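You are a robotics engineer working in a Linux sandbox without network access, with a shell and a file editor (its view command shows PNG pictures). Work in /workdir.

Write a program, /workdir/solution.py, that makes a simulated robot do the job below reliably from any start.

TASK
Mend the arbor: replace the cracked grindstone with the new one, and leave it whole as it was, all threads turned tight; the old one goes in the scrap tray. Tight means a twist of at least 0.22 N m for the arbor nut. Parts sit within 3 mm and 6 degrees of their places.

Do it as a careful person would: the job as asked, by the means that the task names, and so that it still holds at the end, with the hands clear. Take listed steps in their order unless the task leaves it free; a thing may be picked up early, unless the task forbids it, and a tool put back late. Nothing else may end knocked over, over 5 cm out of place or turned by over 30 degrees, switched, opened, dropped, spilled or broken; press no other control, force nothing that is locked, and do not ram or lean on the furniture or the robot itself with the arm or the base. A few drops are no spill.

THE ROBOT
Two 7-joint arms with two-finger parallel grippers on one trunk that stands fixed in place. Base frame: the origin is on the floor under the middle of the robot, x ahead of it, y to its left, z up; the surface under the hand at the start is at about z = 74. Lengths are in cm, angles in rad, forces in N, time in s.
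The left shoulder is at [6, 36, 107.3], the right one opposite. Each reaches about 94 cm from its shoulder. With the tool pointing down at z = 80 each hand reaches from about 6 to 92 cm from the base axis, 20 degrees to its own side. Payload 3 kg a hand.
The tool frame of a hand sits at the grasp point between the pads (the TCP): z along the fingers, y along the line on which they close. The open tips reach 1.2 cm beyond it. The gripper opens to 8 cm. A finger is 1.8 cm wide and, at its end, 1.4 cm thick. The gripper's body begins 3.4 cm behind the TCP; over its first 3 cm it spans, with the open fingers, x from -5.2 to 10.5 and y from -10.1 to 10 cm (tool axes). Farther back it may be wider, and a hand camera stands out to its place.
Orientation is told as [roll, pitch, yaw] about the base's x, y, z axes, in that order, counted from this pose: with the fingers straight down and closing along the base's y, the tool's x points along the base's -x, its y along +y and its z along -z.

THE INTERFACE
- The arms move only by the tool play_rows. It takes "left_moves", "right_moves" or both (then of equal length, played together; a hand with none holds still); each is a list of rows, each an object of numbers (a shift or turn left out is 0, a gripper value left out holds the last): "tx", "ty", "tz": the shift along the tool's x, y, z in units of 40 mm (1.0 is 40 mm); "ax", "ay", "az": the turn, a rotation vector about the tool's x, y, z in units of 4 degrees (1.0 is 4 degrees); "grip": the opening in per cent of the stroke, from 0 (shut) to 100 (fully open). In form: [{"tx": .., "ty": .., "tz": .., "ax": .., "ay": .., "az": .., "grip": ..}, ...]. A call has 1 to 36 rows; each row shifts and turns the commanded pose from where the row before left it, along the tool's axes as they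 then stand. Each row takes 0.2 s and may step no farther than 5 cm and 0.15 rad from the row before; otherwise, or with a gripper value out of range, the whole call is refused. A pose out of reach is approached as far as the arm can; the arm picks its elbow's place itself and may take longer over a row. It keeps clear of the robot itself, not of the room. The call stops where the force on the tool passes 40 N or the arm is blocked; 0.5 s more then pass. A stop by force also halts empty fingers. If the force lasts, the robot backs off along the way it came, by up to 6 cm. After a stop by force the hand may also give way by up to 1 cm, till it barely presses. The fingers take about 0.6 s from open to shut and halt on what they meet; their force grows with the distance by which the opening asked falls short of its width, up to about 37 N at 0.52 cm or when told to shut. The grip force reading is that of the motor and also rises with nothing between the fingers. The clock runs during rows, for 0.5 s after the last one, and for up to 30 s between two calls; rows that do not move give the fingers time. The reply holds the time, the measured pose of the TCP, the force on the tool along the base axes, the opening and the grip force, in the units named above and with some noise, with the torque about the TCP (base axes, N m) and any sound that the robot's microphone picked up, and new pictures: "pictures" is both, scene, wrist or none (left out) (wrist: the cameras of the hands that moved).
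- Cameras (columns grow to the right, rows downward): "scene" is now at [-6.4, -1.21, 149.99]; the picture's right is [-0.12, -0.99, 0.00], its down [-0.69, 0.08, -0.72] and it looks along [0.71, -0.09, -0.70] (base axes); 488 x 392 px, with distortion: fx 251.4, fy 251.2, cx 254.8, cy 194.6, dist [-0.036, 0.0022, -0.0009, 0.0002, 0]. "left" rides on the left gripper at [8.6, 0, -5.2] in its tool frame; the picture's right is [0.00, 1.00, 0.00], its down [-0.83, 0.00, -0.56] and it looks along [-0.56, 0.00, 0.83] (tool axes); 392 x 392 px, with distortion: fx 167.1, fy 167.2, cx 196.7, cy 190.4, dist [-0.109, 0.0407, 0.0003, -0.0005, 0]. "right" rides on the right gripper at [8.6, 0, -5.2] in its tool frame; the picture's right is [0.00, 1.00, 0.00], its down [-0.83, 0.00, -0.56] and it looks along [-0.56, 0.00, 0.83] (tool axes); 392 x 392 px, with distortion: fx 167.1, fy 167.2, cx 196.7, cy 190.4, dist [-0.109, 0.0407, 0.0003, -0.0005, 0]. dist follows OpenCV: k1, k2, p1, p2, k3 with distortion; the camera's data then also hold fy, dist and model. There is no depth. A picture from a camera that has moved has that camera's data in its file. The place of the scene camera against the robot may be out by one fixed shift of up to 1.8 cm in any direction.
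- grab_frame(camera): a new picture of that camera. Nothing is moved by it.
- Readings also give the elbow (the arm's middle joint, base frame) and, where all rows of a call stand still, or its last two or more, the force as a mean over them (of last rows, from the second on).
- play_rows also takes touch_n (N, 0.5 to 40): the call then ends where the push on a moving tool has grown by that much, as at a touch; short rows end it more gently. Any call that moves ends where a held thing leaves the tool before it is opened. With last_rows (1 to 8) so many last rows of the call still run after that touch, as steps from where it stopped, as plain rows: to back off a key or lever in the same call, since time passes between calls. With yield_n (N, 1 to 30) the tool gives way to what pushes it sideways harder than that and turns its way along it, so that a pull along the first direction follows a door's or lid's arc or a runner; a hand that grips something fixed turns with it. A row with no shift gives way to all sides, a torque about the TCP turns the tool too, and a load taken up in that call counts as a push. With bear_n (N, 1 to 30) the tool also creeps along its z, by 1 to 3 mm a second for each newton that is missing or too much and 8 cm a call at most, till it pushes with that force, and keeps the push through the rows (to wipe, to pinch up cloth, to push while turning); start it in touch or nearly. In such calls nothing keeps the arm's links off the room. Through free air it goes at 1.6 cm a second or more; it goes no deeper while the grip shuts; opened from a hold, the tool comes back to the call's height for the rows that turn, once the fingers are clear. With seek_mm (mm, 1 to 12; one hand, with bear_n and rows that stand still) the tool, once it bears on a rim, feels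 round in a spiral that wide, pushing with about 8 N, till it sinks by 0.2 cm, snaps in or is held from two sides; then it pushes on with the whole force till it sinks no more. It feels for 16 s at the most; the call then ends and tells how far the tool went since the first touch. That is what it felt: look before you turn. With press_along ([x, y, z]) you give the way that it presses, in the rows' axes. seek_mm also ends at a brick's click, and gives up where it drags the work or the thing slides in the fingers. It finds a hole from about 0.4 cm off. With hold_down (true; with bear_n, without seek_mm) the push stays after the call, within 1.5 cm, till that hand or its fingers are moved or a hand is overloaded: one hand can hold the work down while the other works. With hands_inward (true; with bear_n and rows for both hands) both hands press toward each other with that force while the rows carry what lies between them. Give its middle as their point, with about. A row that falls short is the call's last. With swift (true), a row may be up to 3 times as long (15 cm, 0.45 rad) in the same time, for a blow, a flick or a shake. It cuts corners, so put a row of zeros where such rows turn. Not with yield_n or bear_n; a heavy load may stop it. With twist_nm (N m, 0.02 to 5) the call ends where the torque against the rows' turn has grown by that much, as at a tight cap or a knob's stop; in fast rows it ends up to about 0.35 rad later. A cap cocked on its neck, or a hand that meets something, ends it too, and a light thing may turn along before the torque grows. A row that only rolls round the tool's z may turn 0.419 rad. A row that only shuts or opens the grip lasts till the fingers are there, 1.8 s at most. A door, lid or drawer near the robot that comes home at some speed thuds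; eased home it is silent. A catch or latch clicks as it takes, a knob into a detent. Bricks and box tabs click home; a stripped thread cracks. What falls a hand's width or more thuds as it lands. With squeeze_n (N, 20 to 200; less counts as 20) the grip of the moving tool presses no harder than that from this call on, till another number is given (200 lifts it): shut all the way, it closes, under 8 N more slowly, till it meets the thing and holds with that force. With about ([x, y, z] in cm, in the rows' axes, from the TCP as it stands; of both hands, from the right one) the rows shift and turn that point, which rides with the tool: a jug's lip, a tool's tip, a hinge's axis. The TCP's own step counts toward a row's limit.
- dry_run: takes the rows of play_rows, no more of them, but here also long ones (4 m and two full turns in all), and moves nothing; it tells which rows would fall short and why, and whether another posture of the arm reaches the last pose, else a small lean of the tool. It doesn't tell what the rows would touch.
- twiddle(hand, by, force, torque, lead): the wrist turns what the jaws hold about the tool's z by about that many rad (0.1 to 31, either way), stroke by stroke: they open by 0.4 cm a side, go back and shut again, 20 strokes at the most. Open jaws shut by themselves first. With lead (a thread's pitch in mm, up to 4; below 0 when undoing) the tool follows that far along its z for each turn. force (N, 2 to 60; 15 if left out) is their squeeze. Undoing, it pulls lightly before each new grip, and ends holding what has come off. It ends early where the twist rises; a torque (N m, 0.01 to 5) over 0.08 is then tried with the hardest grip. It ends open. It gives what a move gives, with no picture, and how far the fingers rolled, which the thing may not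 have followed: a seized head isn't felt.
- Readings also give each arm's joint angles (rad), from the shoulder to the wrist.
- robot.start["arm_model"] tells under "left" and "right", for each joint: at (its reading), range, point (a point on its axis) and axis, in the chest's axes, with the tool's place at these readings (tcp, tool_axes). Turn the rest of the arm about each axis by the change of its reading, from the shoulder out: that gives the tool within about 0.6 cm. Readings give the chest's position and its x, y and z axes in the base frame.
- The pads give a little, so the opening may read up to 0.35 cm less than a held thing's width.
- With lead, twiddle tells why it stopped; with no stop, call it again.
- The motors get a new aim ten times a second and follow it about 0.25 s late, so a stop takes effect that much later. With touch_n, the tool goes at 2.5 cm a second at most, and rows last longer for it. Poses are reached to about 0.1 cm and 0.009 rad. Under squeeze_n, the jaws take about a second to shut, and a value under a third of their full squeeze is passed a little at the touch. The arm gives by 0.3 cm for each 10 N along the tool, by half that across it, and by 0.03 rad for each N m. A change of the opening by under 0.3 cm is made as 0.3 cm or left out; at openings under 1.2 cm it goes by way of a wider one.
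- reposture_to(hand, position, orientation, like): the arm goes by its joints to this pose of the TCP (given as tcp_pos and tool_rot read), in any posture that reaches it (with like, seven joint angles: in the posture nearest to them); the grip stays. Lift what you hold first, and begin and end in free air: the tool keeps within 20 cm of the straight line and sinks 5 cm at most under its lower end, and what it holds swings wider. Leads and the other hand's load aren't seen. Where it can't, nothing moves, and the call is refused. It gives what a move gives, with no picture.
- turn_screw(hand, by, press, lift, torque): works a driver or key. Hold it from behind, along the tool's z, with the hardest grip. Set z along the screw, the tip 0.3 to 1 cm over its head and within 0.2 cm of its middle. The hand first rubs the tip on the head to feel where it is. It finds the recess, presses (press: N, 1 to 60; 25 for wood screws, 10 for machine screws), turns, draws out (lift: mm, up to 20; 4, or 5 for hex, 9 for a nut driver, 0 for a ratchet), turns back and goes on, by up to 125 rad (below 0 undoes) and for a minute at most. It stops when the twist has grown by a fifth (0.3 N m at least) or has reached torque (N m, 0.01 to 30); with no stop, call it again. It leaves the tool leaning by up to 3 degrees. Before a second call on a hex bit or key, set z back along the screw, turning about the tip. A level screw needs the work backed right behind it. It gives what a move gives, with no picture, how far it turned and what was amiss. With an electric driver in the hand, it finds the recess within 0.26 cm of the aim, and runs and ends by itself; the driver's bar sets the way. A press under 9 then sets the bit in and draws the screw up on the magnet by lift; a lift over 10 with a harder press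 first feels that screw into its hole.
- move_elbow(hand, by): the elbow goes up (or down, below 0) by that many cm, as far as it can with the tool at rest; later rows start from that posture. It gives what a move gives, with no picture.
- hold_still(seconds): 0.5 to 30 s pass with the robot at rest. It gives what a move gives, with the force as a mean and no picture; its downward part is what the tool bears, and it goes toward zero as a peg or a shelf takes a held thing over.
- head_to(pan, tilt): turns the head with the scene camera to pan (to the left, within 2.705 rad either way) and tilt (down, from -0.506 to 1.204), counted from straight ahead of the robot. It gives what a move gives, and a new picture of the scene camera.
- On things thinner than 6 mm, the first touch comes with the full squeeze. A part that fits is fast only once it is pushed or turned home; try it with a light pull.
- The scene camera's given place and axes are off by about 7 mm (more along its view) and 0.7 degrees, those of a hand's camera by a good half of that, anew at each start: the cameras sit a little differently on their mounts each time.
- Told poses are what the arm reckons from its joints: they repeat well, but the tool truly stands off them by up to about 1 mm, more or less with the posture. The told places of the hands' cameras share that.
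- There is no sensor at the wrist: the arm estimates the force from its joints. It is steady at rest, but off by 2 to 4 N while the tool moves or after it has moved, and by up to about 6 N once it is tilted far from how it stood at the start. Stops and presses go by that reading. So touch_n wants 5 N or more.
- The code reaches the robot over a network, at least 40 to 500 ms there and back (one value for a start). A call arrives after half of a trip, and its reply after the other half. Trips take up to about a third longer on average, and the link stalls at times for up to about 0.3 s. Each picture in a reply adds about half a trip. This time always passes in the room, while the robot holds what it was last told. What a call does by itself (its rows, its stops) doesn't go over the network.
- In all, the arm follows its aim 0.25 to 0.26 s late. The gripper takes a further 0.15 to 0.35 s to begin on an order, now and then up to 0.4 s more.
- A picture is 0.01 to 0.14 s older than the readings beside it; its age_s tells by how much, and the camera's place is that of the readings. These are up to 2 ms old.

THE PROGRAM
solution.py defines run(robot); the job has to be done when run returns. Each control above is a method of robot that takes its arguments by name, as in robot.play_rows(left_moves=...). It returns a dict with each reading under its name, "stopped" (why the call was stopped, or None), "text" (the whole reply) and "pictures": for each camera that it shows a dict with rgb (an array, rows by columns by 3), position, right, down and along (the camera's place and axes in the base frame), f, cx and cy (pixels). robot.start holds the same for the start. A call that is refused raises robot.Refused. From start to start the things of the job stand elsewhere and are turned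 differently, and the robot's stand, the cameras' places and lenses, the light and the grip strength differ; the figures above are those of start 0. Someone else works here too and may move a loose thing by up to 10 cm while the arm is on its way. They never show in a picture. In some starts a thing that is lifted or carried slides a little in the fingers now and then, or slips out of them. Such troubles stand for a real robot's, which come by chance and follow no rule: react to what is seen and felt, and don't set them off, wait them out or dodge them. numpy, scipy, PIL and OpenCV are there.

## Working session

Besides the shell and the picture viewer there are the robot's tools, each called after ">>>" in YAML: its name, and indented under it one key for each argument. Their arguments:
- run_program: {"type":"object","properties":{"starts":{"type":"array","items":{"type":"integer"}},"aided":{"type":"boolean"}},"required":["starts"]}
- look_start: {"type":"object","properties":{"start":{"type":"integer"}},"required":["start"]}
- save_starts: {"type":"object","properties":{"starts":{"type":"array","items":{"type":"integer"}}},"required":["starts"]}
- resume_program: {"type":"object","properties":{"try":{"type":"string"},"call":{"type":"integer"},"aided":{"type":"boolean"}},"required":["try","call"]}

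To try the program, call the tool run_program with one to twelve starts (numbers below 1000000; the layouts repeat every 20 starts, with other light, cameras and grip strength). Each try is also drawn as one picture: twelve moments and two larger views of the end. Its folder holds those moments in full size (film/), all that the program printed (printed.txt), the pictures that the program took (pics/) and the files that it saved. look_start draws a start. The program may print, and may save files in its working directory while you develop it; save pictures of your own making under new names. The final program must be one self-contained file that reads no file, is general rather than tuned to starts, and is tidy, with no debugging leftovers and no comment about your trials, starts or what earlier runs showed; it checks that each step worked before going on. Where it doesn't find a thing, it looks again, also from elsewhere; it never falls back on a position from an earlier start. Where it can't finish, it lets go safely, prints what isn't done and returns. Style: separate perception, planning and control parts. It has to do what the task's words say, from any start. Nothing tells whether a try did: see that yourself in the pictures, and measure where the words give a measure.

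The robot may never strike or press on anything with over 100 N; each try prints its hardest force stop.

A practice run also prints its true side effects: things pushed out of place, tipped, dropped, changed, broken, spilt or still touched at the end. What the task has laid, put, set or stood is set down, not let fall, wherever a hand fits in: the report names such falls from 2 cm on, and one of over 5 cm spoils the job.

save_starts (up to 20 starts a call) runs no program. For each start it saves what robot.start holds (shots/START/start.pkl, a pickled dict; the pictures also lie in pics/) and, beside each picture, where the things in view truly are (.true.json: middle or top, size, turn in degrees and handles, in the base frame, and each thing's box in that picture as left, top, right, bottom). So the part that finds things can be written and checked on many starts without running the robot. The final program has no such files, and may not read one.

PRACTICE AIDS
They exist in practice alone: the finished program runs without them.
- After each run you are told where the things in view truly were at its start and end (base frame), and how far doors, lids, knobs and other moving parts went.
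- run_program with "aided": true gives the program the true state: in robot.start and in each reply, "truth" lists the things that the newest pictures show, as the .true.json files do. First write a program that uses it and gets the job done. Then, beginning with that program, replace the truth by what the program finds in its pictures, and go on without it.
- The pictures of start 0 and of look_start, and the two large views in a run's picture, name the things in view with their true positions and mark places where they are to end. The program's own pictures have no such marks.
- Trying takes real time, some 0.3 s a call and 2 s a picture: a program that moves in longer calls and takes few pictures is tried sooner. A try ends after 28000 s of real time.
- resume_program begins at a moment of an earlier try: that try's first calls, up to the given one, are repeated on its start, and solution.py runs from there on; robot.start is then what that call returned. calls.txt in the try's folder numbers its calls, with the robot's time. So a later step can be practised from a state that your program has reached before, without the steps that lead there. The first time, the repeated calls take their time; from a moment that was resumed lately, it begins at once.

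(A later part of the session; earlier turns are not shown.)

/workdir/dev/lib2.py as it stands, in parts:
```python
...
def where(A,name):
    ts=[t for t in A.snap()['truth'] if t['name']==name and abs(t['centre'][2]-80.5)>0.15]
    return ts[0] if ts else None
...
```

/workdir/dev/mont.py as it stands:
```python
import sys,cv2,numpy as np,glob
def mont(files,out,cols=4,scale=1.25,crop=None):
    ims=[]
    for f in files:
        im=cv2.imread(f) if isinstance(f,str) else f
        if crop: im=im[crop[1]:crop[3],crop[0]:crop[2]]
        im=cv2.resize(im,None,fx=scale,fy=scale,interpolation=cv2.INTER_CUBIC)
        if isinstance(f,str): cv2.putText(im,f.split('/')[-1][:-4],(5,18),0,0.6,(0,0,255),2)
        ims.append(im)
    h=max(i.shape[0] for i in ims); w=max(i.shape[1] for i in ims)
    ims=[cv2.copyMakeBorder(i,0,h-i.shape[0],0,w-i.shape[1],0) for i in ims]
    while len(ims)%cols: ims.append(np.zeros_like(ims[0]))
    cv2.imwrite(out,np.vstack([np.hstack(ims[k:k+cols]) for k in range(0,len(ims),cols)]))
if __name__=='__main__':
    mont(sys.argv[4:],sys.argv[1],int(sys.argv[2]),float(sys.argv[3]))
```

View /workdir/view/m.png

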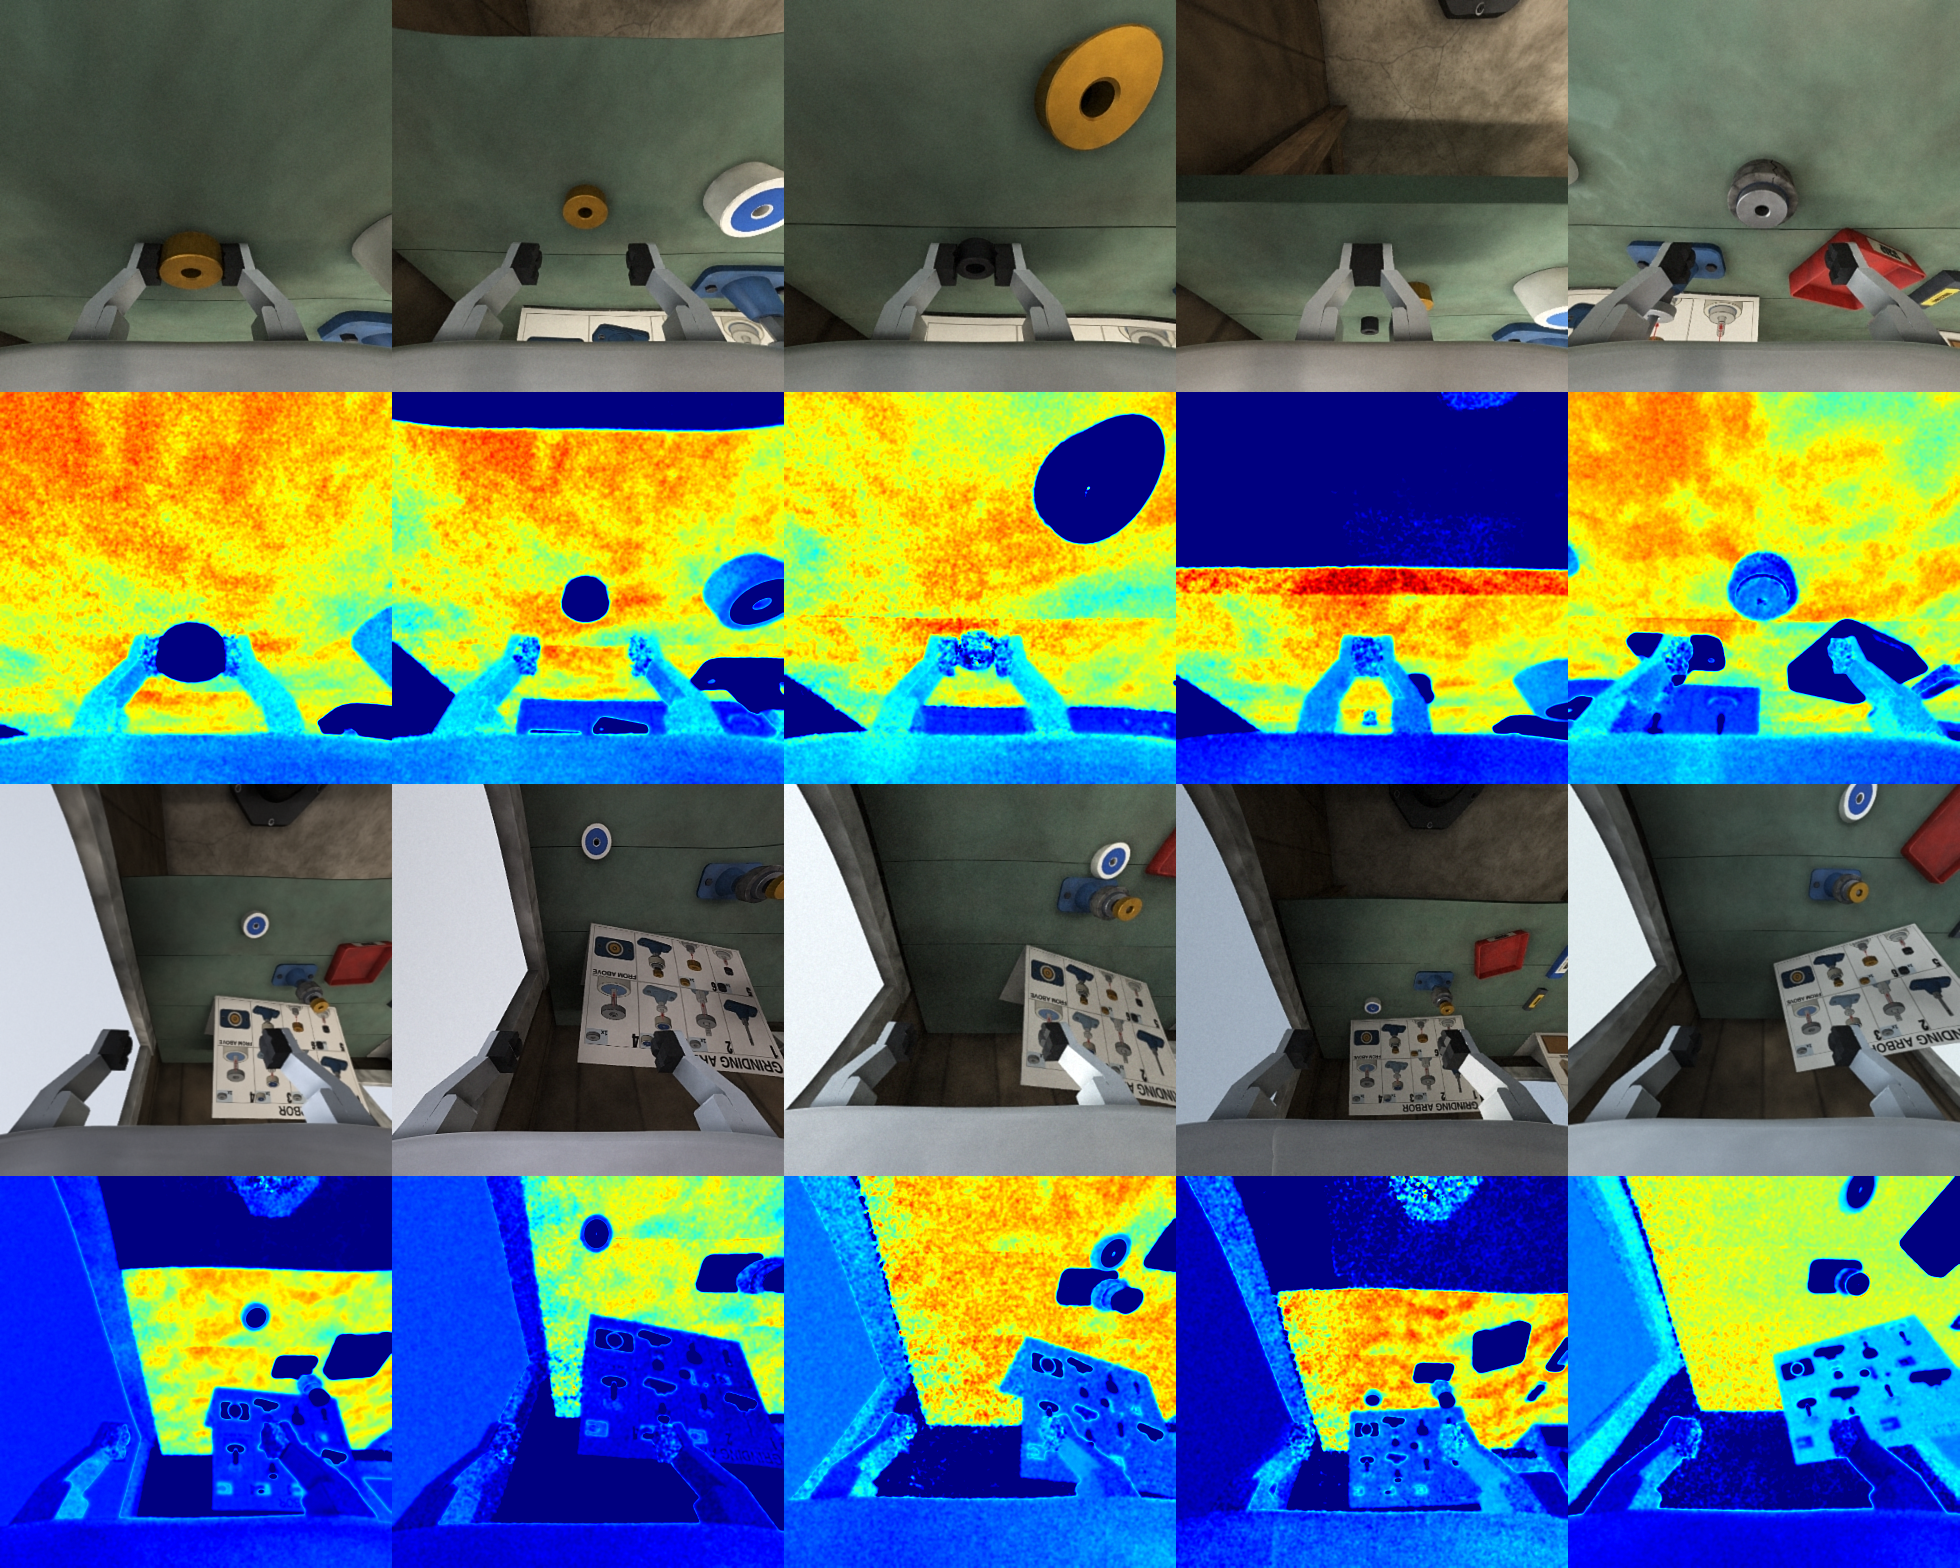

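```bash
cd /workdir; cat runs/*/printed.txt | grep -o "\['[^]]*\]" | sed 's/[0-9.]\+/N/g' | sort | uniq -c | sort -rn | head -30 | cut -c1-420; df -h /workdir | tail -1; head -c 1500 runs/006_start0/calls.txt
```

```text
     37 ['stops so far: N, the hardest at N N']
     27 ['fingers rolled: -N', 'strokes: N']
     23 ['right hand out of reach, approached as far as the arm can: row N (row N: joint N at its end (N is at the shoulder); short by N cm and N rad)', 'hardest press of base, trunk or arm so far: N N', 'stops so far: N']
     23 ['hardest press of base, trunk or arm so far: N N', 'stops so far: N']
      9 ['the right upper arm leant on something, up to N N', 'hardest press of base, trunk or arm so far: N N', 'stops so far: N', 'stopped in row N (right hand): the arm was blocked (upper arm on something outside); the commanded pose is now the measured one']
      4 ['the right upper arm leant on something, up to N N', 'hardest press of base, trunk or arm so far: N N', 'stops so far: N']
      3 ['right hand out of reach, approached as far as the arm can: row N (row N: joint N at its end (N is at the shoulder); short by N cm and N rad)', 'the right upper arm leant on something, up to N N', 'hardest press of base, trunk or arm so far: N N', 'stops so far: N', 'stopped in row N (right hand): the arm was blocked; the commanded pose is now the measured one']
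      2 ['the right upper arm leant on something, up to N N', 'hardest press of base, trunk or arm so far: N N', 'stops so far: N', 'stopped in row N (right hand): the arm was blocked; the commanded pose is now the measured one']
      2 ['stopped in row N (right hand): the held thing left the tool; the commanded pose is now the measured one']
      1 ['the right upper arm leant on something, up to N N', 'heard: thud', 'hardest press of base, trunk or arm so far: N N', 'stops so far: N']
      1 ['the right tool went since the first touch: [N, N, -N]
      1 ['the right tool went since the first touch: [-N, N, -N]
      1 ['stopped', 'text', 'taken', 'truth', 'pictures']
      1 ['stopped', 'text', 't', 'left_tcp_pos', 'left_tool_rot', 'left_force', 'left_moment', 'left_finger_gap', 'left_grasp_force', 'left_joint angles', 'left_elbow', 'right_tcp_pos', 'right_tool_rot', 'right_force', 'right_moment', 'right_finger_gap', 'right_grasp_force', 'right_joint angles', 'right_elbow', 'chest position', 'chest axes', 'head pan, tilt', 'truth', 'pictures', 'arm_model']
      1 ['right hand out of reach, approached as far as the arm can: row N (row N: joint N at its end (N is at the shoulder); short by N cm and N rad)', 'the right upper arm leant on something, up to N N', 'hardest press of base, trunk or arm so far: N N', 'stops so far: N', 'stopped in row N (right hand): the arm was blocked (upper arm on something outside); the commanded pose is now the measured one']
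      1 ['fingers rolled: N', 'strokes: N']
      1 ['fingers rolled: -N', 'strokes: N', 'stopped: it has come off its thread and is still held']
/dev/vda        252G  1.6G   80G   2% /
1 2.4 s play_rows
2 5.3 s play_rows
3 6.1 s play_rows
4 6.8 s play_rows
5 7.6 s play_rows
6 8.3 s play_rows
7 9.1 s play_rows
8 9.8 s play_rows
9 11.0 s play_rows
10 12.2 s play_rows
11 13.3 s play_rows
12 14.5 s play_rows
13 15.4 s play_rows
14 16.1 s play_rows
15 16.9 s play_rows
16 18.1 s play_rows
17 19.2 s play_rows
18 20.4 s play_rows
19 21.1 s play_rows
20 21.9 s play_rows
21 22.6 s play_rows
22 23.4 s play_rows
23 25.4 s play_rows
24 36.5 s twiddle
25 40.6 s play_rows
26 51.4 s twiddle
27 55.5 s play_rows
28 66.3 s twiddle
29 70.5 s play_rows
30 81.1 s twiddle
31 85.3 s play_rows
32 96.5 s twiddle
33 100.7 s play_rows
34 111.8 s twiddle
35 115.9 s play_rows
36 126.8 s twiddle
37 130.9 s play_rows
38 141.8 s twiddle
39 145.9 s play_rows
40 157.1 s twiddle
41 161.2 s play_rows
42 172.4 s twiddle
43 176.6 s play_rows
44 187.3 s twiddle
45 191.6 s play_rows
46 202.6 s twiddle
47 206.8 s play_rows
48 217.6 s twiddle
49 221.8 s play_rows
50 233.5 s twiddle
51 237.7 s play_rows
52 257.0 s twiddle
53 261.0 s play_rows
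54 280.1 s twiddle
55 284.0 s play_rows
56 303.2 s twiddle
57 307.1 s play_rows
58 326.7 s twiddle
59 330.7 s play_rows
60 350.3 s twiddle
61 354.3 s play_rows
62 373.5 s twiddle
63 377.6 s play_rows
64 396.8 s twiddle
65 400.8 s play_rows
66 419.9 s twiddle
67 423.9 s play_rows
68 425.8 s play_rows
69 425.9 s grab_frame
70 427.7 s play_rows
71 429.1 s play_rows
72 429.1 s grab_frame
73 430.3 s play_rows
74 430.4 s grab_frame
75 432.8 s play_rows
76 434.5 s play
```

```bash
cd /workdir; python3 - <<'E'
import sys; sys.path.insert(0,'dev')
import cv2
from mont import mont
def cr(f,x,y,h=48): return cv2.imread(f)[y-h:y+h,x-h:x+h]
P='runs/006_start0/pics/%s_right.png'; Q='runs/002_start0/pics/%s_right.png'
ims=[cr(Q%'006',191,190),cr(Q%'008',191,220),cr(P%'101',191,260),cr(P%'109',193,207),cr(P%'115',191,245),cr(P%'122',191,260),cr(P%'130',193,185),cr(P%'161',194,200),cr(Q%'012',95,105),cr(P%'124',193,207),cr(P%'152',193,250),cr(P%'166',193,250)]
mont(ims,'view/m.png',4,4.5)
E
```

```text
(no output)
```

View /workdir/view/m.png

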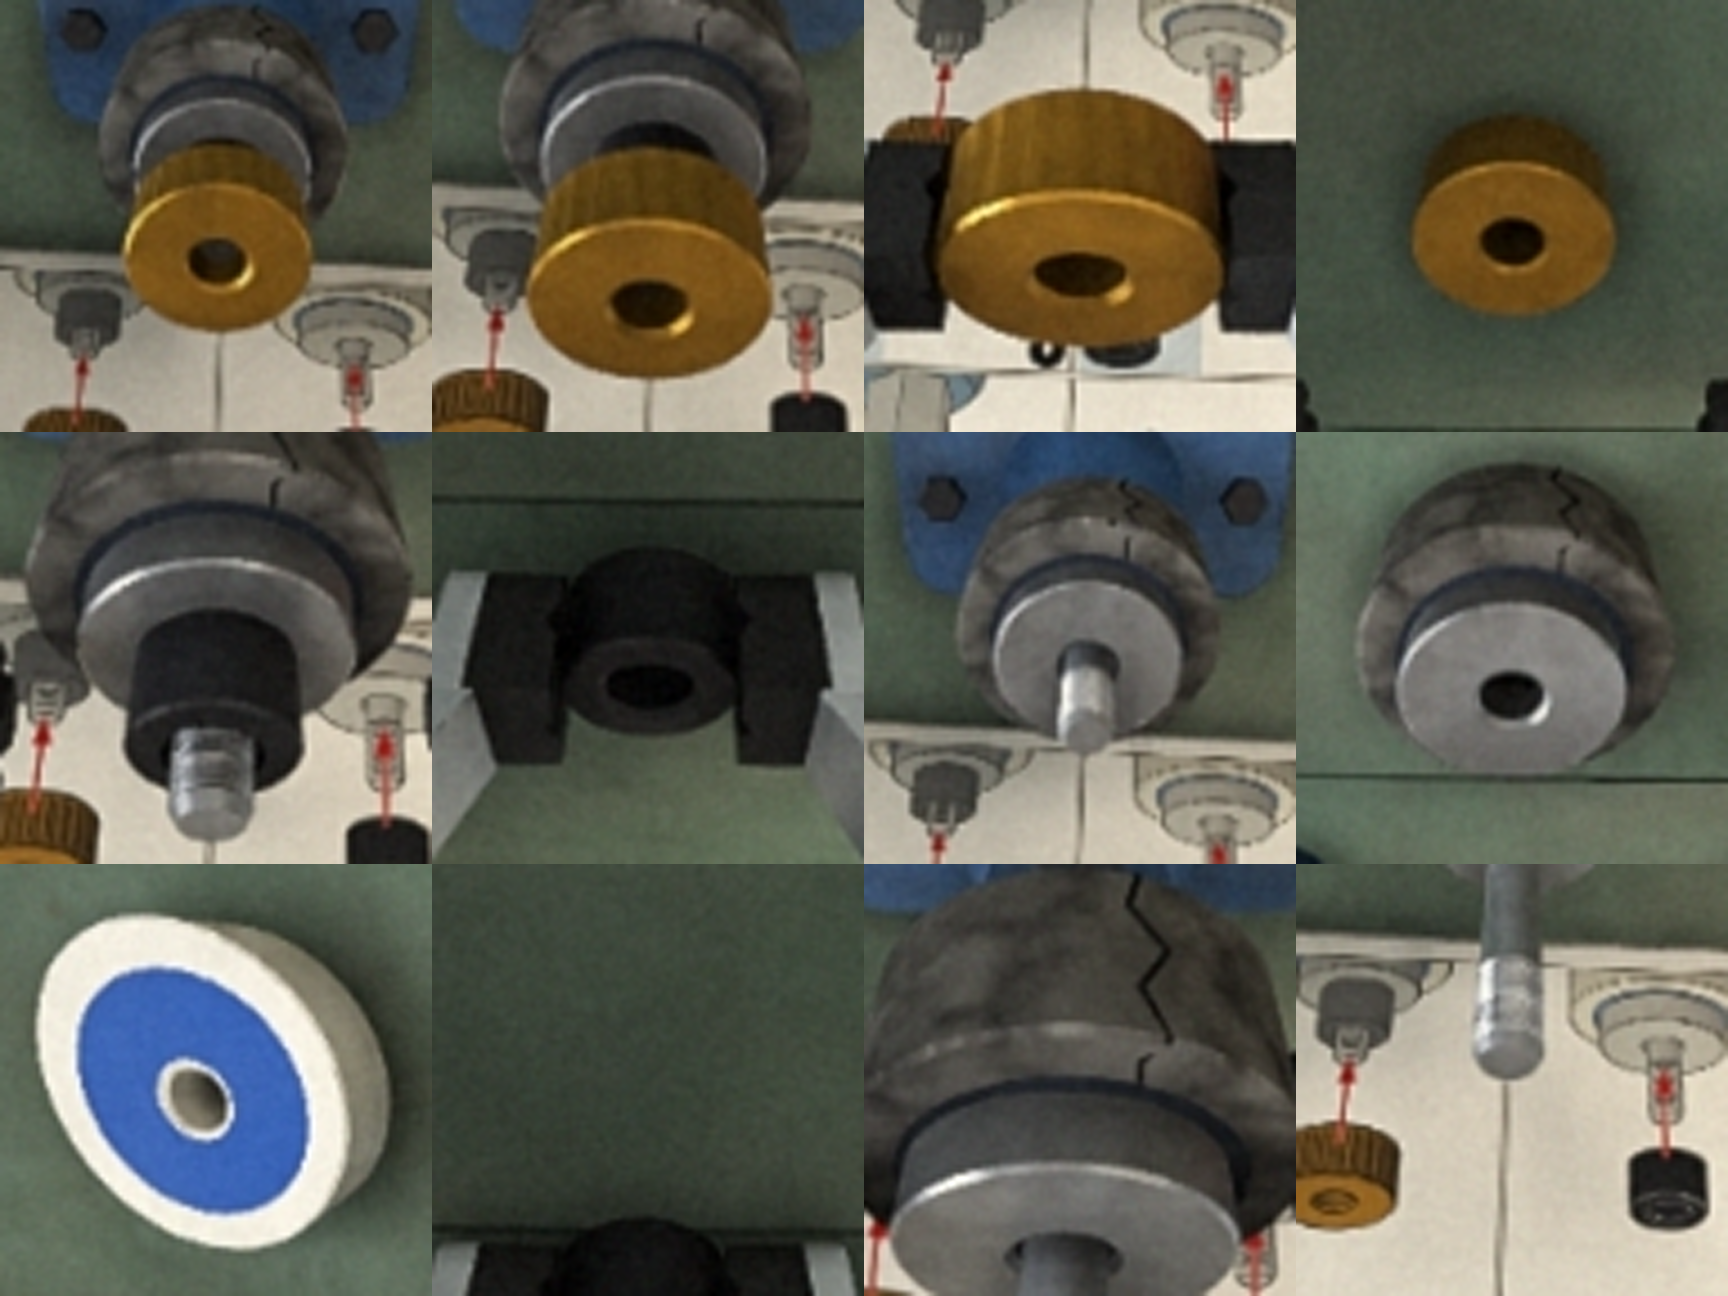

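```bash
mkdir -p /workdir/src; cd /workdir/src
cat > a_head.py <<'E'
"""Replace the cracked grindstone on the arbor with the new one.

The right hand unscrews the nut, parks nut, sleeve and flange on the bench, lays the cracked stone in the
scrap tray, stacks the new stone, flange and sleeve on the shaft and turns the nut tight. The left hand helps
where the tray is out of the right hand's reach. Lengths are in cm, angles in rad, places in the base frame.
"""
from dataclasses import dataclass

import cv2
import numpy as np
from scipy import ndimage, optimize
from scipy.spatial.transform import Rotation


# ======================================================================================================
# The things of the job
# ======================================================================================================

@dataclass(frozen=True)
class Part:
    """A ring that sits on the arbor's shaft."""
    name: str
    radius: float
    height: float
    seat: float           # z of its underside on the assembled arbor
    grip: float           # height of the TCP over its underside while it is held
    label: float = 0.0    # radius of the paper label on its face


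BENCH_Z = 74.0
NUT = Part('arbor nut', 1.7, 1.5, BENCH_Z + 11.7, 1.4)
SLEEVE = Part('spacer sleeve', 1.1, 1.4, BENCH_Z + 10.3, 1.4)
FLANGE = Part('steel flange', 1.9, 0.9, BENCH_Z + 9.4, 1.4)
OLD_STONE = Part('cracked grindstone', 2.8, 2.5, BENCH_Z + 6.9, 2.7, label=1.95)
NEW_STONE = Part('new grindstone', 2.8, 2.5, BENCH_Z + 6.9, 2.7, label=1.95)

BORE_RADIUS = 0.6
SHAFT_TIP_Z = BENCH_Z + 12.6
THREAD_PITCH = 0.15
ARBOR_PROFILE = ((2.5, 2.5), (1.9, 6.9), (0.5, 12.6))    # radius and height of cone, lower flange and shaft
PLATE_REACH, PLATE_HEIGHT = 7.5, 1.1
TRAY_SIZE, TRAY_HEIGHT, TRAY_FLOOR_Z = (13.0, 12.0), 3.0, BENCH_Z + 0.4


def at(xy, z):
    return np.array([xy[0], xy[1], z], float)


def distance(a, b):
    """Distance between two places as seen from above."""
    return float(np.hypot(a[0] - b[0], a[1] - b[1]))


def tool_axes(yaw, lean=0.0, roll=0.0):
    """Tool axes as columns; with all angles zero the fingers point down and close along y."""
    return Rotation.from_euler('xyz', [roll, -lean, yaw]).as_matrix() @ np.diag([-1.0, 1.0, -1.0])
E
cat > b_percept.py <<'E'


# ======================================================================================================
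# Perception
# ======================================================================================================

class View:
    """A picture with its camera's place, and its colours taken relative to the green bench."""

    def __init__(self, picture):
        self.picture = picture
        self.position = np.array(picture['position'], float)
        self.axes = np.array([picture['right'], picture['down'], picture['along']], float).T
        rgb = picture['rgb'].astype(np.float32)
        log = np.log(cv2.GaussianBlur(rgb, (0, 0), 1.0) + 4)
        green = log[..., 1] - (log[..., 0] + log[..., 2]) / 2
        warm = (log[..., 0] - log[..., 2]) / 2
        likely_bench = (green > 0.07) & (np.abs(warm) < 0.2)
        if likely_bench.mean() > 0.02:
            green += 0.13 - np.median(green[likely_bench])
            warm -= np.median(warm[likely_bench])
        self.green, self.warm, self.light = green, warm, log.mean(axis=2)
        self.bench = ((green > 0.065) & (np.abs(warm) < 0.15)).astype(np.float32)

    def project(self, points):
        """Pixel columns and rows of points; those that the camera cannot see land far outside."""
        local = (np.asarray(points, float) - self.position) @ self.axes
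        depth = np.maximum(local[..., 2], 1e-3)
        x, y = local[..., 0] / depth, local[..., 1] / depth
        k1, k2, p1, p2, k3 = self.picture['dist']
        r2 = np.minimum(x * x + y * y, 4.0)
        gain = 1 + r2 * (k1 + r2 * (k2 + r2 * k3))
        column = self.picture['f'] * (x * gain + 2 * p1 * x * y + p2 * (r2 + 2 * x * x)) + self.picture['cx']
        row = self.picture['fy'] * (y * gain + p1 * (r2 + 2 * y * y) + 2 * p2 * x * y) + self.picture['cy']
        return np.where((r2 < 4.0)[..., None], np.stack([column, row], axis=-1), -1e4)

    def sample(self, image, points, outside=0.0):
        pixels = self.project(points)
        return ndimage.map_coordinates(image, [pixels[..., 1], pixels[..., 0]], order=1, cval=outside)
E
cat > c_plan.py <<'E'


# ======================================================================================================
# Planning
# ======================================================================================================

SHOULDER = {'left': (6.0, 36.0), 'right': (6.0, -36.0)}
REACH = 77.0                    # from the shoulder, seen from above, with the fingers pointing down
YAWS = np.arange(-1.4, 1.41, 0.1)

# Boxes of the hand in tool axes: middle x and y, half length and width, height of the underside over the TCP.
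HAND_BOXES = ((0.0, 0.0, 2.3, 10.3, 3.4),      # body
              (-3.9, 0.0, 1.3, 1.9, 4.5),      # back of the body
              (9.3, 0.0, 2.0, 2.0, 4.8),       # camera
              (5.2, 0.0, 2.8, 1.5, 7.0),       # camera bracket
              (0.0, 0.0, 4.4, 4.4, 11.0))      # wrist


def within_reach(side, xy, margin=0.0):
    return np.hypot(xy[0] - SHOULDER[side][0], xy[1] - SHOULDER[side][1]) <= REACH - margin


def into_reach(side, xy, margin):
    """The place nearest to xy that the arm reaches with this margin."""
    arm = np.asarray(xy[:2], float) - SHOULDER[side]
    return SHOULDER[side] + arm * min(1.0, (REACH - margin) / np.linalg.norm(arm))


def opening_for(part):
    return min(8.0, 2 * part.radius + 1.8)


class BenchMap:
    """Heights of what stands on the bench round the arbor, for choosing free spots and hand yaws."""
    CELL = 0.5

    def __init__(self, axis, views, tray, loose):
        self.axis = axis
        self.x, self.y = np.meshgrid(axis[0] + np.arange(-32, 32, self.CELL),
                                     axis[1] + np.arange(-56, 50, self.CELL), indexing='ij')
        cells = np.stack([self.x, self.y, np.full_like(self.x, BENCH_Z)], axis=-1)
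        bare = np.any([view.sample(view.bench, cells) > 0.5 for view in views], axis=0)
        bare = ndimage.binary_opening(ndimage.binary_closing(bare), iterations=2)
        for part, place in loose.items():
            bare |= self._distance(place) < part.radius + 1.5
        plate = ~bare & (self._distance(axis) < PLATE_REACH)
        under_tray = self._tray_distance(tray) < 1.0
        self.bare = bare | under_tray
        self.fixed = np.where(plate, PLATE_HEIGHT, self._unknown_heights(self.bare | plate))
        for radius, height in ARBOR_PROFILE:
            self.fixed[self._distance(axis) <= radius] = height

    def _distance(self, xy):
        return np.hypot(self.x - xy[0], self.y - xy[1])

    def _tray_distance(self, tray):
        """Distance of each cell from the tray's rim, below zero inside."""
        dx, dy = self.x - tray.centre[0], self.y - tray.centre[1]
        cos, sin = np.cos(tray.yaw), np.sin(tray.yaw)
        return np.maximum(np.abs(dx * cos + dy * sin) - TRAY_SIZE[0] / 2,
                          np.abs(dy * cos - dx * sin) - TRAY_SIZE[1] / 2)

    def _unknown_heights(self, known):
        """What hides the bench is taken to rise steeply from its near edge; beside the bench is wall."""
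        last_known = np.maximum.accumulate(np.where(known, self.x, -np.inf), axis=0)
        heights = np.where(known, 0.0, np.minimum(2.0 + 2.0 * (self.x - last_known), 40.0))
        heights[np.isinf(last_known) & known.any(axis=0)] = 0.0
        return heights

    def heights(self, tray, loose, mounted):
        heights = self.fixed.copy()
        heights[np.abs(self._tray_distance(tray) + 0.25) < 0.5] = TRAY_HEIGHT
        tops = [(place, part.radius, place[2] + part.height) for part, place in loose.items()]
        tops += [(self.axis, part.radius, part.seat + part.height) for part in mounted]
        for place, radius, top in tops:
            inside = self._distance(place) <= radius
            heights[inside] = np.maximum(heights[inside], top - BENCH_Z)
        return heights

    def clearance(self, heights, tcp, yaw, opening):
        """Least gap between the hand and its surroundings on the way straight down to tcp."""
        near = (heights > 0) & (self._distance(tcp) < 16)
        if not near.any():
            return np.inf
        offsets = np.stack([self.x[near] - tcp[0], self.y[near] - tcp[1]], axis=-1)
        x, y = (offsets @ tool_axes(yaw)[:2, :2]).T
        tops = BENCH_Z + heights[near] - tcp[2]
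        fingers = [(0.0, side * (opening + width) / 2, 0.9, width / 2, underside)
                   for side in (-1, 1) for width, underside in ((1.4, -1.2), (2.6, 1.2))]
        gaps = []
        for middle_x, middle_y, half_x, half_y, underside in (*HAND_BOXES, *fingers):
            apart = np.stack([np.abs(x - middle_x) - half_x, np.abs(y - middle_y) - half_y, underside - tops])
            gaps.append(np.min(np.linalg.norm(np.maximum(apart, 0), axis=0) + np.minimum(apart.max(axis=0), 0)))
        return min(gaps)

    def best_yaw(self, heights, tcp, opening):
        """The yaw nearest to straight ahead that leaves the hand ample room, or else the most room."""
        gaps = np.array([self.clearance(heights, tcp, yaw, opening) for yaw in YAWS])
        best = np.argmax(np.minimum(gaps, 2.0) - 0.2 * np.abs(YAWS))
        return float(YAWS[best]), float(gaps[best])

    def free_spot(self, heights, part, sides, near):
        """A bare spot for the part, well away from edges and other things, that these arms reach."""
        room = ndimage.distance_transform_edt(np.pad(self.bare & (heights == 0), 1))[1:-1, 1:-1] * self.CELL
        headroom = ndimage.distance_transform_edt(heights < 4.0) * self.CELL
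        inland = ndimage.distance_transform_edt(ndimage.binary_fill_holes(self.bare)) * self.CELL
        score = (np.minimum(room - part.radius, 5.5) + 0.5 * np.minimum(headroom, 13.0)
                 + 0.4 * np.minimum(inland, 12.0) - 0.06 * self._distance(near))
        for side in sides:
            score[~within_reach(side, (self.x, self.y), margin=3.0)] = -np.inf
        score[room < part.radius + 2.0] = -np.inf
        best = np.unravel_index(np.argmax(score), score.shape)
        return at((self.x[best], self.y[best]), BENCH_Z) if np.isfinite(score[best]) else None
E
cat > d_arm.py <<'E'


# ======================================================================================================
# Control: one arm
# ======================================================================================================

class Trouble(Exception):
    """The job cannot go on."""


class Slipped(Exception):
    """The part has left the fingers."""


class Arm:
    """Moves a hand to absolute poses by keeping track of the pose that was last commanded."""
    SQUEEZE = 60.0

    def __init__(self, robot, side):
        self.robot, self.side = robot, side
        self.reading = robot.start
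        self.holding = None
        self.mount = None
        self._aim_at_measured()

    def _read(self, key):
        return np.array(self.reading[f'{self.side}_{key}'], float)

    @property
    def position(self):
        return self._read('tcp_pos')

    @property
    def axes(self):
        roll, pitch, yaw = self._read('tool_rot')
        return tool_axes(yaw, -pitch, roll)

    @property
    def gap(self):
        return float(self._read('finger_gap'))

    def _aim_at_measured(self):
        _, pitch, self.yaw = self._read('tool_rot')
        self.aim, self.aim_axes, self.lean = self.position, self.axes, -pitch

    def _play(self, rows, **options):
        """Play rows and tell whether they were stopped."""
        self.reading = self.robot.play_rows(**{f'{self.side}_moves': rows}, **options)
        stopped = self.reading['stopped']
        if stopped or 'bear_n' in options:
            self._aim_at_measured()
        if self.holding and (self.gap < self.holding.radius or 'left the tool' in (stopped or '')):
            self.holding = None
            raise Slipped
        return bool(stopped)

    def move(self, position=None, yaw=None, lean=None, step=3.0, turn=0.12, **options):
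        """Go straight to a pose; what is left out stays. Tells whether the move was stopped."""
        start = np.array([*self.aim, self.yaw, self.lean])
        end = np.array([*(self.aim if position is None else position),
                        self.yaw if yaw is None else yaw, self.lean if lean is None else lean])
        count = int(np.ceil(max(np.linalg.norm((end - start)[:3]) / step,
                                np.linalg.norm((end - start)[3:]) / turn, 1)))
        path = np.linspace(start, end, count + 1)[1:]
        for stretch in np.array_split(path, -(-count // 36)):
            rows = []
            for pose in stretch:
                axes = tool_axes(*pose[3:])
                shift = self.aim_axes.T @ (pose[:3] - self.aim) / 4
                swing = Rotation.from_matrix(self.aim_axes.T @ axes).as_rotvec(degrees=True) / 4
                rows.append(dict(zip(('tx', 'ty', 'tz', 'ax', 'ay', 'az'), map(float, (*shift, *swing)))))
                self.aim, self.aim_axes, (self.yaw, self.lean) = pose[:3], axes, pose[3:]
            if self._play(rows, **options):
                return True
        return False

    def go(self, position=None, yaw=None, lean=None, **options):
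        """Move through free air, and make sure that the hand gets there."""
        goal = np.array(self.aim if position is None else position, float)
        for _ in range(2):
            if self.move(goal, yaw, lean, **options):
                raise Trouble(f'the {self.side} arm met something on its way')
            if np.linalg.norm(self.position - goal) < 0.15:
                return
            yaw, lean = self.yaw, self.lean
            self._aim_at_measured()
        if np.linalg.norm(self.position - goal) > 1.0:
            raise Trouble(f'the {self.side} arm does not reach {goal.round(1)}')

    def rise(self, z, step=2.0):
        if z > self.aim[2] + 0.05:
            self.go(at(self.aim, z), step=step)

    def lower(self, z, step=0.15, touch=6.0):
        """Go straight down to z or to the first touch. Tells whether it touched."""
        return self.move(at(self.aim, z), step=step, touch_n=touch)

    def wait(self, seconds):
        self._play([{}] * int(np.ceil(seconds / 0.2)))

    def seek(self):
        """Feel round for the shaft with the held part, and push it down over it."""
        self._play([{}] * 3, bear_n=8.0, seek_mm=6.0)

    def open(self, width):
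        self.holding = None
        self._play([{'grip': width / 8 * 100}])

    def close_on(self, part):
        """Shut the fingers and tell whether they hold something as wide as the part."""
        self._play([{'grip': 0}], squeeze_n=self.SQUEEZE)
        self.holding = part if -0.4 < self.gap - 2 * part.radius < 0.15 else None
        return self.holding is not None

    def look(self):
        return View(self.robot.grab_frame(camera=self.side)['pictures'][self.side])
E
cat > e_job.py <<'E'


# ======================================================================================================
# Control: the job
# ======================================================================================================

REST = {'left': (42.0, 38.0, BENCH_Z + 36), 'right': (42.0, -32.0, BENCH_Z + 36)}
SURVEY_Z = BENCH_Z + 31         # the hand is above everything on the bench
TRAVEL_Z = SHAFT_TIP_Z + 4.0    # a held part clears the arbor
LOOK_HEIGHT = 5.0               # over the gripping pose, for the last look at a part
STROKE = (-1.0, 1.2)            # yaws between which the nut is turned
STROKE_RISE = THREAD_PITCH * (STROKE[1] - STROKE[0]) / (2 * np.pi)
MOST_STROKES = 30
ATTEMPTS = 8


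class Job:
    def __init__(self, robot):
        self.robot = robot
        self.right, self.left = Arm(robot, 'right'), Arm(robot, 'left')
        self.axis = self.tray = self.map = None
        self.mounted = [OLD_STONE, FLANGE, SLEEVE, NUT]
        self.loose = {}             # part -> middle of its underside
        self.nut_z = NUT.seat

    # ---- looking ----

    def look_round(self):
        self.left.go(REST['left'], 0.0, 0.0)
        arm = self.right
        guess = find_arbor(View(self.robot.start['pictures']['scene']))
        arm.go(at(into_reach('right', guess[:2] - (5, 0), 4), SURVEY_Z), 0.0, 0.0)
        views = [arm.look()]
        for dx, dz, yaw in ((0, 8, 0.0), (0, 4, -1.0), (0, 4, 1.2), (-4, 4.5, 0.0), (3, 8, 0.0), (0, 3, 0.0)):
            arm.go(at(guess[:2] + (dx, 0), NUT.seat + NUT.grip + dz), yaw)
            views.append(arm.look())
        self.axis = guess[:2]
        self.survey()

    def survey(self):
        arm = self.right
        views = []
        arm.rise(SURVEY_Z)
        for offset in ((-2, -18), (-8, 0), (-2, 14)):
            arm.go(at(into_reach('right', self.axis + offset, 4), SURVEY_Z), 0.0, 0.0)
            views.append(arm.look())
        self.tray = find_tray(views)
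        for part in {NEW_STONE, *self.loose} - {*self.mounted}:
            self.loose[part] = find_part(views, part)
        self.map = BenchMap(self.axis, views, self.tray, self.loose)
        arm.go(at(self.axis, SURVEY_Z - 6))

    def heights(self, without):
        loose = {part: place for part, place in self.loose.items() if part != without}
        return self.map.heights(self.tray, loose, self.mounted)

    # ---- moving parts ----

    def travel(self, arm, xy, yaw):
        arm.rise(TRAVEL_Z)
        arm.go(at(xy, TRAVEL_Z), yaw, 0.0, step=2.0)

    def lift_off(self, part):
        arm = self.right
        if part == NUT:
            self.unscrew()
        else:
            self.travel(arm, self.axis, 0.0)
            arm.open(opening_for(part))
            arm.look()
            arm.lower(part.seat + part.grip, step=0.5, touch=10)
            if not arm.close_on(part):
                raise Trouble('no grip %s %s' % (part.name, arm.gap))
        self.mounted.remove(part)
        arm.rise(TRAVEL_Z, step=0.7)
        arm.look()

    def pick_up(self, arm, part):
        for _ in range(4):
            place = self.loose[part]
            tcp = place + (0, 0, part.grip)
            yaw, gap = self.map.best_yaw(self.heights(part), tcp, opening_for(part))
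            print('  pick', part.name, place.round(1), 'yaw %.1f gap %.1f' % (yaw, gap))
            self.travel(arm, place, yaw)
            arm.open(opening_for(part))
            seen = find_part([arm.look()], part)
            if seen is not None and distance(seen, place) < 1:
                arm.go(tcp + (0, 0, LOOK_HEIGHT), touch_n=10)
                seen = find_part([arm.look()], part)
            if seen is None:
                self.survey()
                continue
            self.loose[part] = seen
            if distance(seen, place) > 1:
                print('  MOVED', part.name, place, seen)
                continue
            arm.go(at(seen, arm.aim[2] - 2))
            if arm.lower(seen[2] + part.grip, step=0.4, touch=8):
                print('  touched', arm.position)
            if arm.close_on(part):
                del self.loose[part]
                arm.look()
                arm.rise(TRAVEL_Z)
                return
            print('  MISSED', arm.gap)
            arm.open(opening_for(part))
        raise Trouble('cannot pick')

    def set_down(self, arm, part, place):
        yaw, gap = self.map.best_yaw(self.heights(part), place + (0, 0, part.grip), 2 * part.radius + 1)
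        print('  put', part.name, place.round(1), 'yaw %.1f gap %.1f' % (yaw, gap))
        self.travel(arm, place, yaw)
        arm.look()
        arm.go(place + (0, 0, part.grip + 1.2), step=1.5)
        touched = arm.lower(place[2] + part.grip - 0.8)
        print('  down', touched, arm.position[2] - place[2] - part.grip)
        arm.open(2 * part.radius + 1)
        self.loose[part] = place
        arm.rise(place[2] + part.grip + LOOK_HEIGHT)
        arm.look()

    def put_on(self, part):
        arm = self.right
        self.travel(arm, self.axis, 0.0)
        arm.look()
        arm.go(at(self.axis, SHAFT_TIP_Z + part.grip + 0.5), step=1.0)
        print('  aim error', (arm.position[:2] - self.axis).round(2))
        rest_z = SHAFT_TIP_Z - 0.15 if part == NUT else part.seat
        arm.lower(rest_z + part.grip - 0.6, touch=8)
        if arm.position[2] - part.grip > rest_z + 0.4:
            print('  SEEK', arm.position)
            arm.look()
            arm.go(at(arm.aim, arm.aim[2] + 0.4))
            arm.seek()
        print('  on', part.name, round(arm.position[2] - part.grip - rest_z, 2))
        if arm.position[2] - part.grip > rest_z + 0.4:
            raise Trouble('not seated')
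        arm.look()
        self.mounted.append(part)
        if part == NUT:
            self.nut_z = arm.position[2] - part.grip
        arm.open(opening_for(part))
        arm.rise(TRAVEL_Z + 2)
        arm.look()

    def handle(self, arm, part, deliver):
        for _ in range(ATTEMPTS):
            try:
                if part in self.mounted:
                    self.lift_off(part)
                else:
                    self.pick_up(arm, part)
                deliver()
                return
            except Slipped:
                self.recover(arm, part)
        raise Trouble(f'the {part.name} keeps slipping out of the fingers')

    # ---- the nut ----

    def grip_nut(self, yaw):
        arm = self.right
        arm.open(2 * NUT.radius + 1.1)
        arm.move(at(self.axis, self.nut_z + NUT.grip), step=0.5, touch_n=10)
        arm.move(yaw=yaw, turn=0.3)
        if not arm.close_on(NUT):
            raise Trouble('the fingers do not find the nut')

    def unscrew(self):
        arm = self.right
        self.travel(arm, self.axis, STROKE[0])
        for stroke in range(MOST_STROKES):
            self.grip_nut(STROKE[0])
            first = arm.position, arm.axes[:, 1]
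            arm.move(yaw=STROKE[1])
            if stroke < 2 and self.nut_z < NUT.seat + 0.2:
                normals = np.array([first[1], arm.axes[:, 1]])[:, :2]
                self.axis = np.linalg.solve(normals, np.sum(normals * [first[0][:2], arm.position[:2]], axis=1))
                print('  axis', self.axis.round(2))
            self.nut_z = min(self.nut_z + STROKE_RISE, SHAFT_TIP_Z)
            if self.nut_z > SHAFT_TIP_Z - 0.3:
                z = arm.position[2]
                arm.move(arm.aim + (0, 0, 0.5), step=0.1)
                print('  pull', stroke, round(arm.position[2] - z, 2))
                if arm.position[2] - z > 0.3:
                    return
                arm.move(arm.aim - (0, 0, 0.5), step=0.25)
        raise Trouble('the nut does not come off')

    def start_thread(self):
        pass

    def tighten(self):
        arm = self.right
        self.travel(arm, self.axis, STROKE[1])
        for stroke in range(MOST_STROKES):
            self.grip_nut(STROKE[1])
            stopped = arm.move(yaw=STROKE[0], twist_nm=0.3)
            print('  cw', stroke, stopped, arm.position[2], arm._read('moment')[2], arm.yaw) if stopped or stroke < 2 else 0
            if stopped:
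                break
            self.nut_z = max(self.nut_z - STROKE_RISE, NUT.seat)
        self.grip_nut(0.5)
        stopped = arm.move(yaw=-0.5, turn=0.04, twist_nm=0.45)
        print('  last', stopped, arm.yaw, arm._read('moment')[2], arm._read('grasp_force'))
        arm.open(opening_for(NUT))
        self.travel(arm, self.axis, 0.0)
        arm.look()

    # ---- the steps ----

    def park(self, arm, part, sides=('right',), near=None):
        spot = self.map.free_spot(self.heights(part), part, sides, self.axis if near is None else near)
        self.set_down(arm, part, spot)

    def scrap(self):
        arm = self.right
        if not within_reach('right', self.tray.centre):
            self.handle(arm, OLD_STONE, lambda: self.park(arm, OLD_STONE, ('left', 'right'), self.tray.centre))
            arm.rise(SURVEY_Z)
            arm.go(REST['right'], 0.0)
            arm = self.left
            place = self.loose[OLD_STONE]
            arm.go(at(place, SURVEY_Z), 0.0)
            for dz, yaw in ((0, 0.0), (-12, 0.0), (-14, -1.0), (-14, 1.0)):
                arm.go(at(place, SURVEY_Z + dz), yaw)
                arm.look()
        self.handle(arm, OLD_STONE, lambda: self.set_down(arm, OLD_STONE, at(self.tray.centre, TRAY_FLOOR_Z)))
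        if arm is self.left:
            arm.rise(SURVEY_Z)
            arm.go(REST['left'], 0.0)
            self.right.go(at(self.axis, SURVEY_Z))

    def run(self):
        self.look_round()
        for part in (NUT, SLEEVE, FLANGE):
            self.handle(self.right, part, lambda: self.park(self.right, part))
        self.scrap()
        for part in (NEW_STONE, FLANGE, SLEEVE, NUT):
            self.handle(self.right, part, lambda: self.put_on(part))
        self.tighten()
        self.right.rise(SURVEY_Z)


def run(robot):
    Job(robot).run()
E
cat > /workdir/dev/stub.py <<'E'


# ---- dev stub ----
import pickle, sys
LOG=[]; STATE={'truth':{}}
@dataclass
class Tray:
    centre: np.ndarray
    yaw: float
def _things(view,name):
    return [t for t in view.truth if t['name']==name and not (name=='steel flange' and abs(t['centre'][2]-80.45)<0.12 and t['tilt']<1)]
_look=Arm.look
def look(self):
    r=self.robot.grab_frame(camera=self.side); p=r['pictures'][self.side]; v=View(p); v.truth=r['truth']
    f=sys._getframe(1)
    q=dict(p); q['rgb']=cv2.imencode('.png',p['rgb'])[1]
    LOG.append(dict(pic=q,truth=r['truth'],tag=f.f_code.co_name,part=getattr(f.f_locals.get('part'),'name',None),side=self.side,tcp=self.position,axes=self.axes,gap=self.gap,holding=self.holding and self.holding.name,t=self.reading['t']))
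    if self.holding:
        for t in _things(v,self.holding.name):
            d=self.axes.T@(np.array(t['centre'])-self.position); d[2]-=self.holding.grip-self.holding.height/2
            if np.abs(d).max()>0.2 or t['tilt']>1: print('  INHAND',f.f_code.co_name,self.holding.name,d.round(2),t['tilt'])
    return v
Arm.look=look
def find_arbor(view):
    for t in ROBOT.start['truth']:
        if t['name'] in('arbor nut','cracked grindstone'): return np.array(t['centre'])
def find_tray(views):
    for v in views:
        for t in _things(v,'scrap tray'): return Tray(np.array(t['centre'][:2]),np.radians(t['yaw']))
def find_part(views,part):
    for v in views:
        for t in _things(v,part.name):
            if t['tilt']>10: print('  TILTED',t); raise Trouble('tilted')
            return at(t['centre'],t['foot_top_z'][0])
def recover(self,arm,part):
    p=arm.position; print('  SLIP',part.name,'at',p,'t',arm.reading['t'],arm.reading['text'].split('\n')[-3:])
    arm.wait(1); arm.open(opening_for(part)); arm.rise(TRAVEL_Z+3); ts=_things(arm.look(),part.name)
    if not ts:
        arm.rise(SURVEY_Z); ts=_things(arm.look(),part.name)
    for off in ((-10,0),(-5,-15),(-5,12)):
        if not ts: arm.go(at(self.axis+off,SURVEY_Z),0.0); ts=_things(arm.look(),part.name)
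    if not ts: raise Trouble('lost')
    t=ts[0]; print('  FELL to',t['centre'],'tilt',t['tilt'])
    if distance(t['centre'],self.axis)<0.5:
        if part not in self.mounted: self.mounted.append(part)
        if part==NUT: self.nut_z=t['foot_top_z'][0]
    else: self.loose[part]=at(t['centre'],t['foot_top_z'][0])
Job.recover=recover
def run(robot):
    global ROBOT; ROBOT=robot
    job=Job(robot)
    try: job.run(); print('DONE',job.right.reading['t'])
    except Trouble as e: print('TROUBLE',e,job.right.reading['text'][-300:])
    finally: pickle.dump(dict(log=LOG,axis=job.axis),open('log.pkl','wb'))
E
cd /workdir; cat > build.sh <<'E'
#!/bin/bash
cd /workdir; cat src/[a-e]_*.py $1 > solution.py; python3 -m py_compile solution.py && wc -l solution.py
E
chmod +x build.sh; ./build.sh dev/stub.py
```

```text
624 solution.py
```

>>> run_program:
  starts: [1]
  aided: true

```text
start 1: the program ran to its end; ended at 642 s after 328 calls; force stops 0; side effects: none; picture: runs/017_start1/film.png
truly, at the start (base frame, cm): new grindstone middle [52.0, -25.6, 75.2], turned -51.0 degrees; steel flange middle [66.5, -11.0, 83.8], turned -90.0 degrees; spacer sleeve middle [66.5, -11.0, 85.0], turned -90.0 degrees; arbor nut middle [66.5, -11.0, 86.4], turned -90.0 degrees; cracked grindstone middle [66.5, -11.0, 82.1], turned -90.0 degrees; arbor tray top [62.3, 5.1, 74.4], turned -86.0 degrees; polish bar middle [59.0, 28.5, 74.8], turned 3.0 degrees; scrap tray middle [62.3, 5.1, 75.5], turned -86.0 degrees; dressing stick middle [74.5, 28.5, 74.8], turned -4.0 degrees; brown mailer right inner wall middle [59.7, 40.6, 74.1], turned to 0.0 degrees (shut 90.0, open 0.0); brown mailer right wall top middle [59.7, 44.5, 74.1], turned to 0.0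 degrees (shut 90.0, open 0.0)
truly, at the end (base frame, cm): new grindstone middle [66.6, -11.0, 82.1], turned -52.0 degrees; steel flange middle [66.5, -10.9, 83.8], turned -90.0 degrees; spacer sleeve middle [66.5, -10.9, 85.0], turned -90.0 degrees; arbor nut middle [66.5, -11.0, 86.4], turned -126.0 degrees; cracked grindstone middle [62.2, 5.1, 75.6], turned -39.0 degrees; arbor tray top [62.3, 5.1, 74.4], turned -86.0 degrees; leaflet middle [86.4, -13.6, 87.3], turned -98.0 degrees; scrap tray middle [62.3, 5.1, 75.5], turned -86.0 degrees; brown mailer right front ear middle [50.3, 49.9, 74.1], turned to -0.0 degrees (shut 90.0, open 0.0); brown mailer right inner wall middle [59.7, 40.6, 74.1], turned to 0.0 degrees (shut 90.0, open 0.0); polish bar middle [59.0, 28.5, 74.8], turned 3.0 degrees; brown mailer right wall top middle [59.7, 44.5, 74.1], turned to 0.0 degrees (shut 90.0, open 0.0); brown mailer right outer wall middle [59.7, 48.5, 74.1], turned to -0.0 degrees (shut 90.0, open 0.0); brown mailer front wall middle [50.2, 62.0, 74.1], turned to -0.0 degrees (shut 90.0, open 0.0)
truly, parts that move: brown mailer right inner wall turns from 90 (shut) to 0 (open) degrees: 0 at the start, 0 to 0 on the way, 0 at the end; brown mailer right wall top turns from 90 (shut) to 0 (open) degrees: 0 at the start, 0 to 0 on the way, 0 at the end; brown mailer right front ear turns from 90 (shut) to 0 (open) degrees: -0 at the start, -0 to -0 on the way, -0 at the end; brown mailer right outer wall turns from 90 (shut) to 0 (open) degrees: -0 at the start, -0 to -0 on the way, -0 at the end; brown mailer front wall turns from 90 (shut) to 0 (open) degrees: -0 at the start, -0 to -0 on the way, -0 at the end
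  axis [ 66.52 -10.99]
  axis [ 66.47 -10.98]
  pull 11 0.0
  pull 12 0.01
  pull 13 0.01
  pull 14 0.37
  put arbor nut [ 62. -26.  74.] yaw 0.0 gap 2.5
  INHAND set_down arbor nut [-0.08 -0.04  0.27] 0
  down True 0.31999999999999895
  put spacer sleeve [ 58.5 -33.5  74. ] yaw 0.0 gap 2.9
  down True 0.13000000000000123
  put steel flange [ 64. -40.  74.] yaw 0.0 gap 4.0
  down True 0.08000000000000407
  put cracked grindstone [62.3  5.1 74.4] yaw 0.8 gap 1.6
  down True 0.21999999999998732
  pick new grindstone [ 52.  -25.6  74. ] yaw 0.0 gap 5.4
  aim error [0.03 0.01]
  on new grindstone -0.09
  pick steel flange [ 64. -40.  74.] yaw 0.0 gap 4.0
  aim error [0.03 0.06]
  on steel flange 0.04
  pick spacer sleeve [ 58.5 -33.5  74. ] yaw 0.0 gap 2.7
  aim error [-0.09  0.06]
  on spacer sleeve -0.08
  pick arbor nut [ 62. -26.  74.] yaw 0.0 gap 2.5
  aim error [-0.05  0.09]
  on arbor nut -0.03
  cw 0 False 87.76 -0.01 -1.0
  cw 1 False 87.79 0.03 -1.0
  cw 14 True 87.16 -0.04 -0.388
  last True 0.281 -0.01 41.0
DONE 641.5
```

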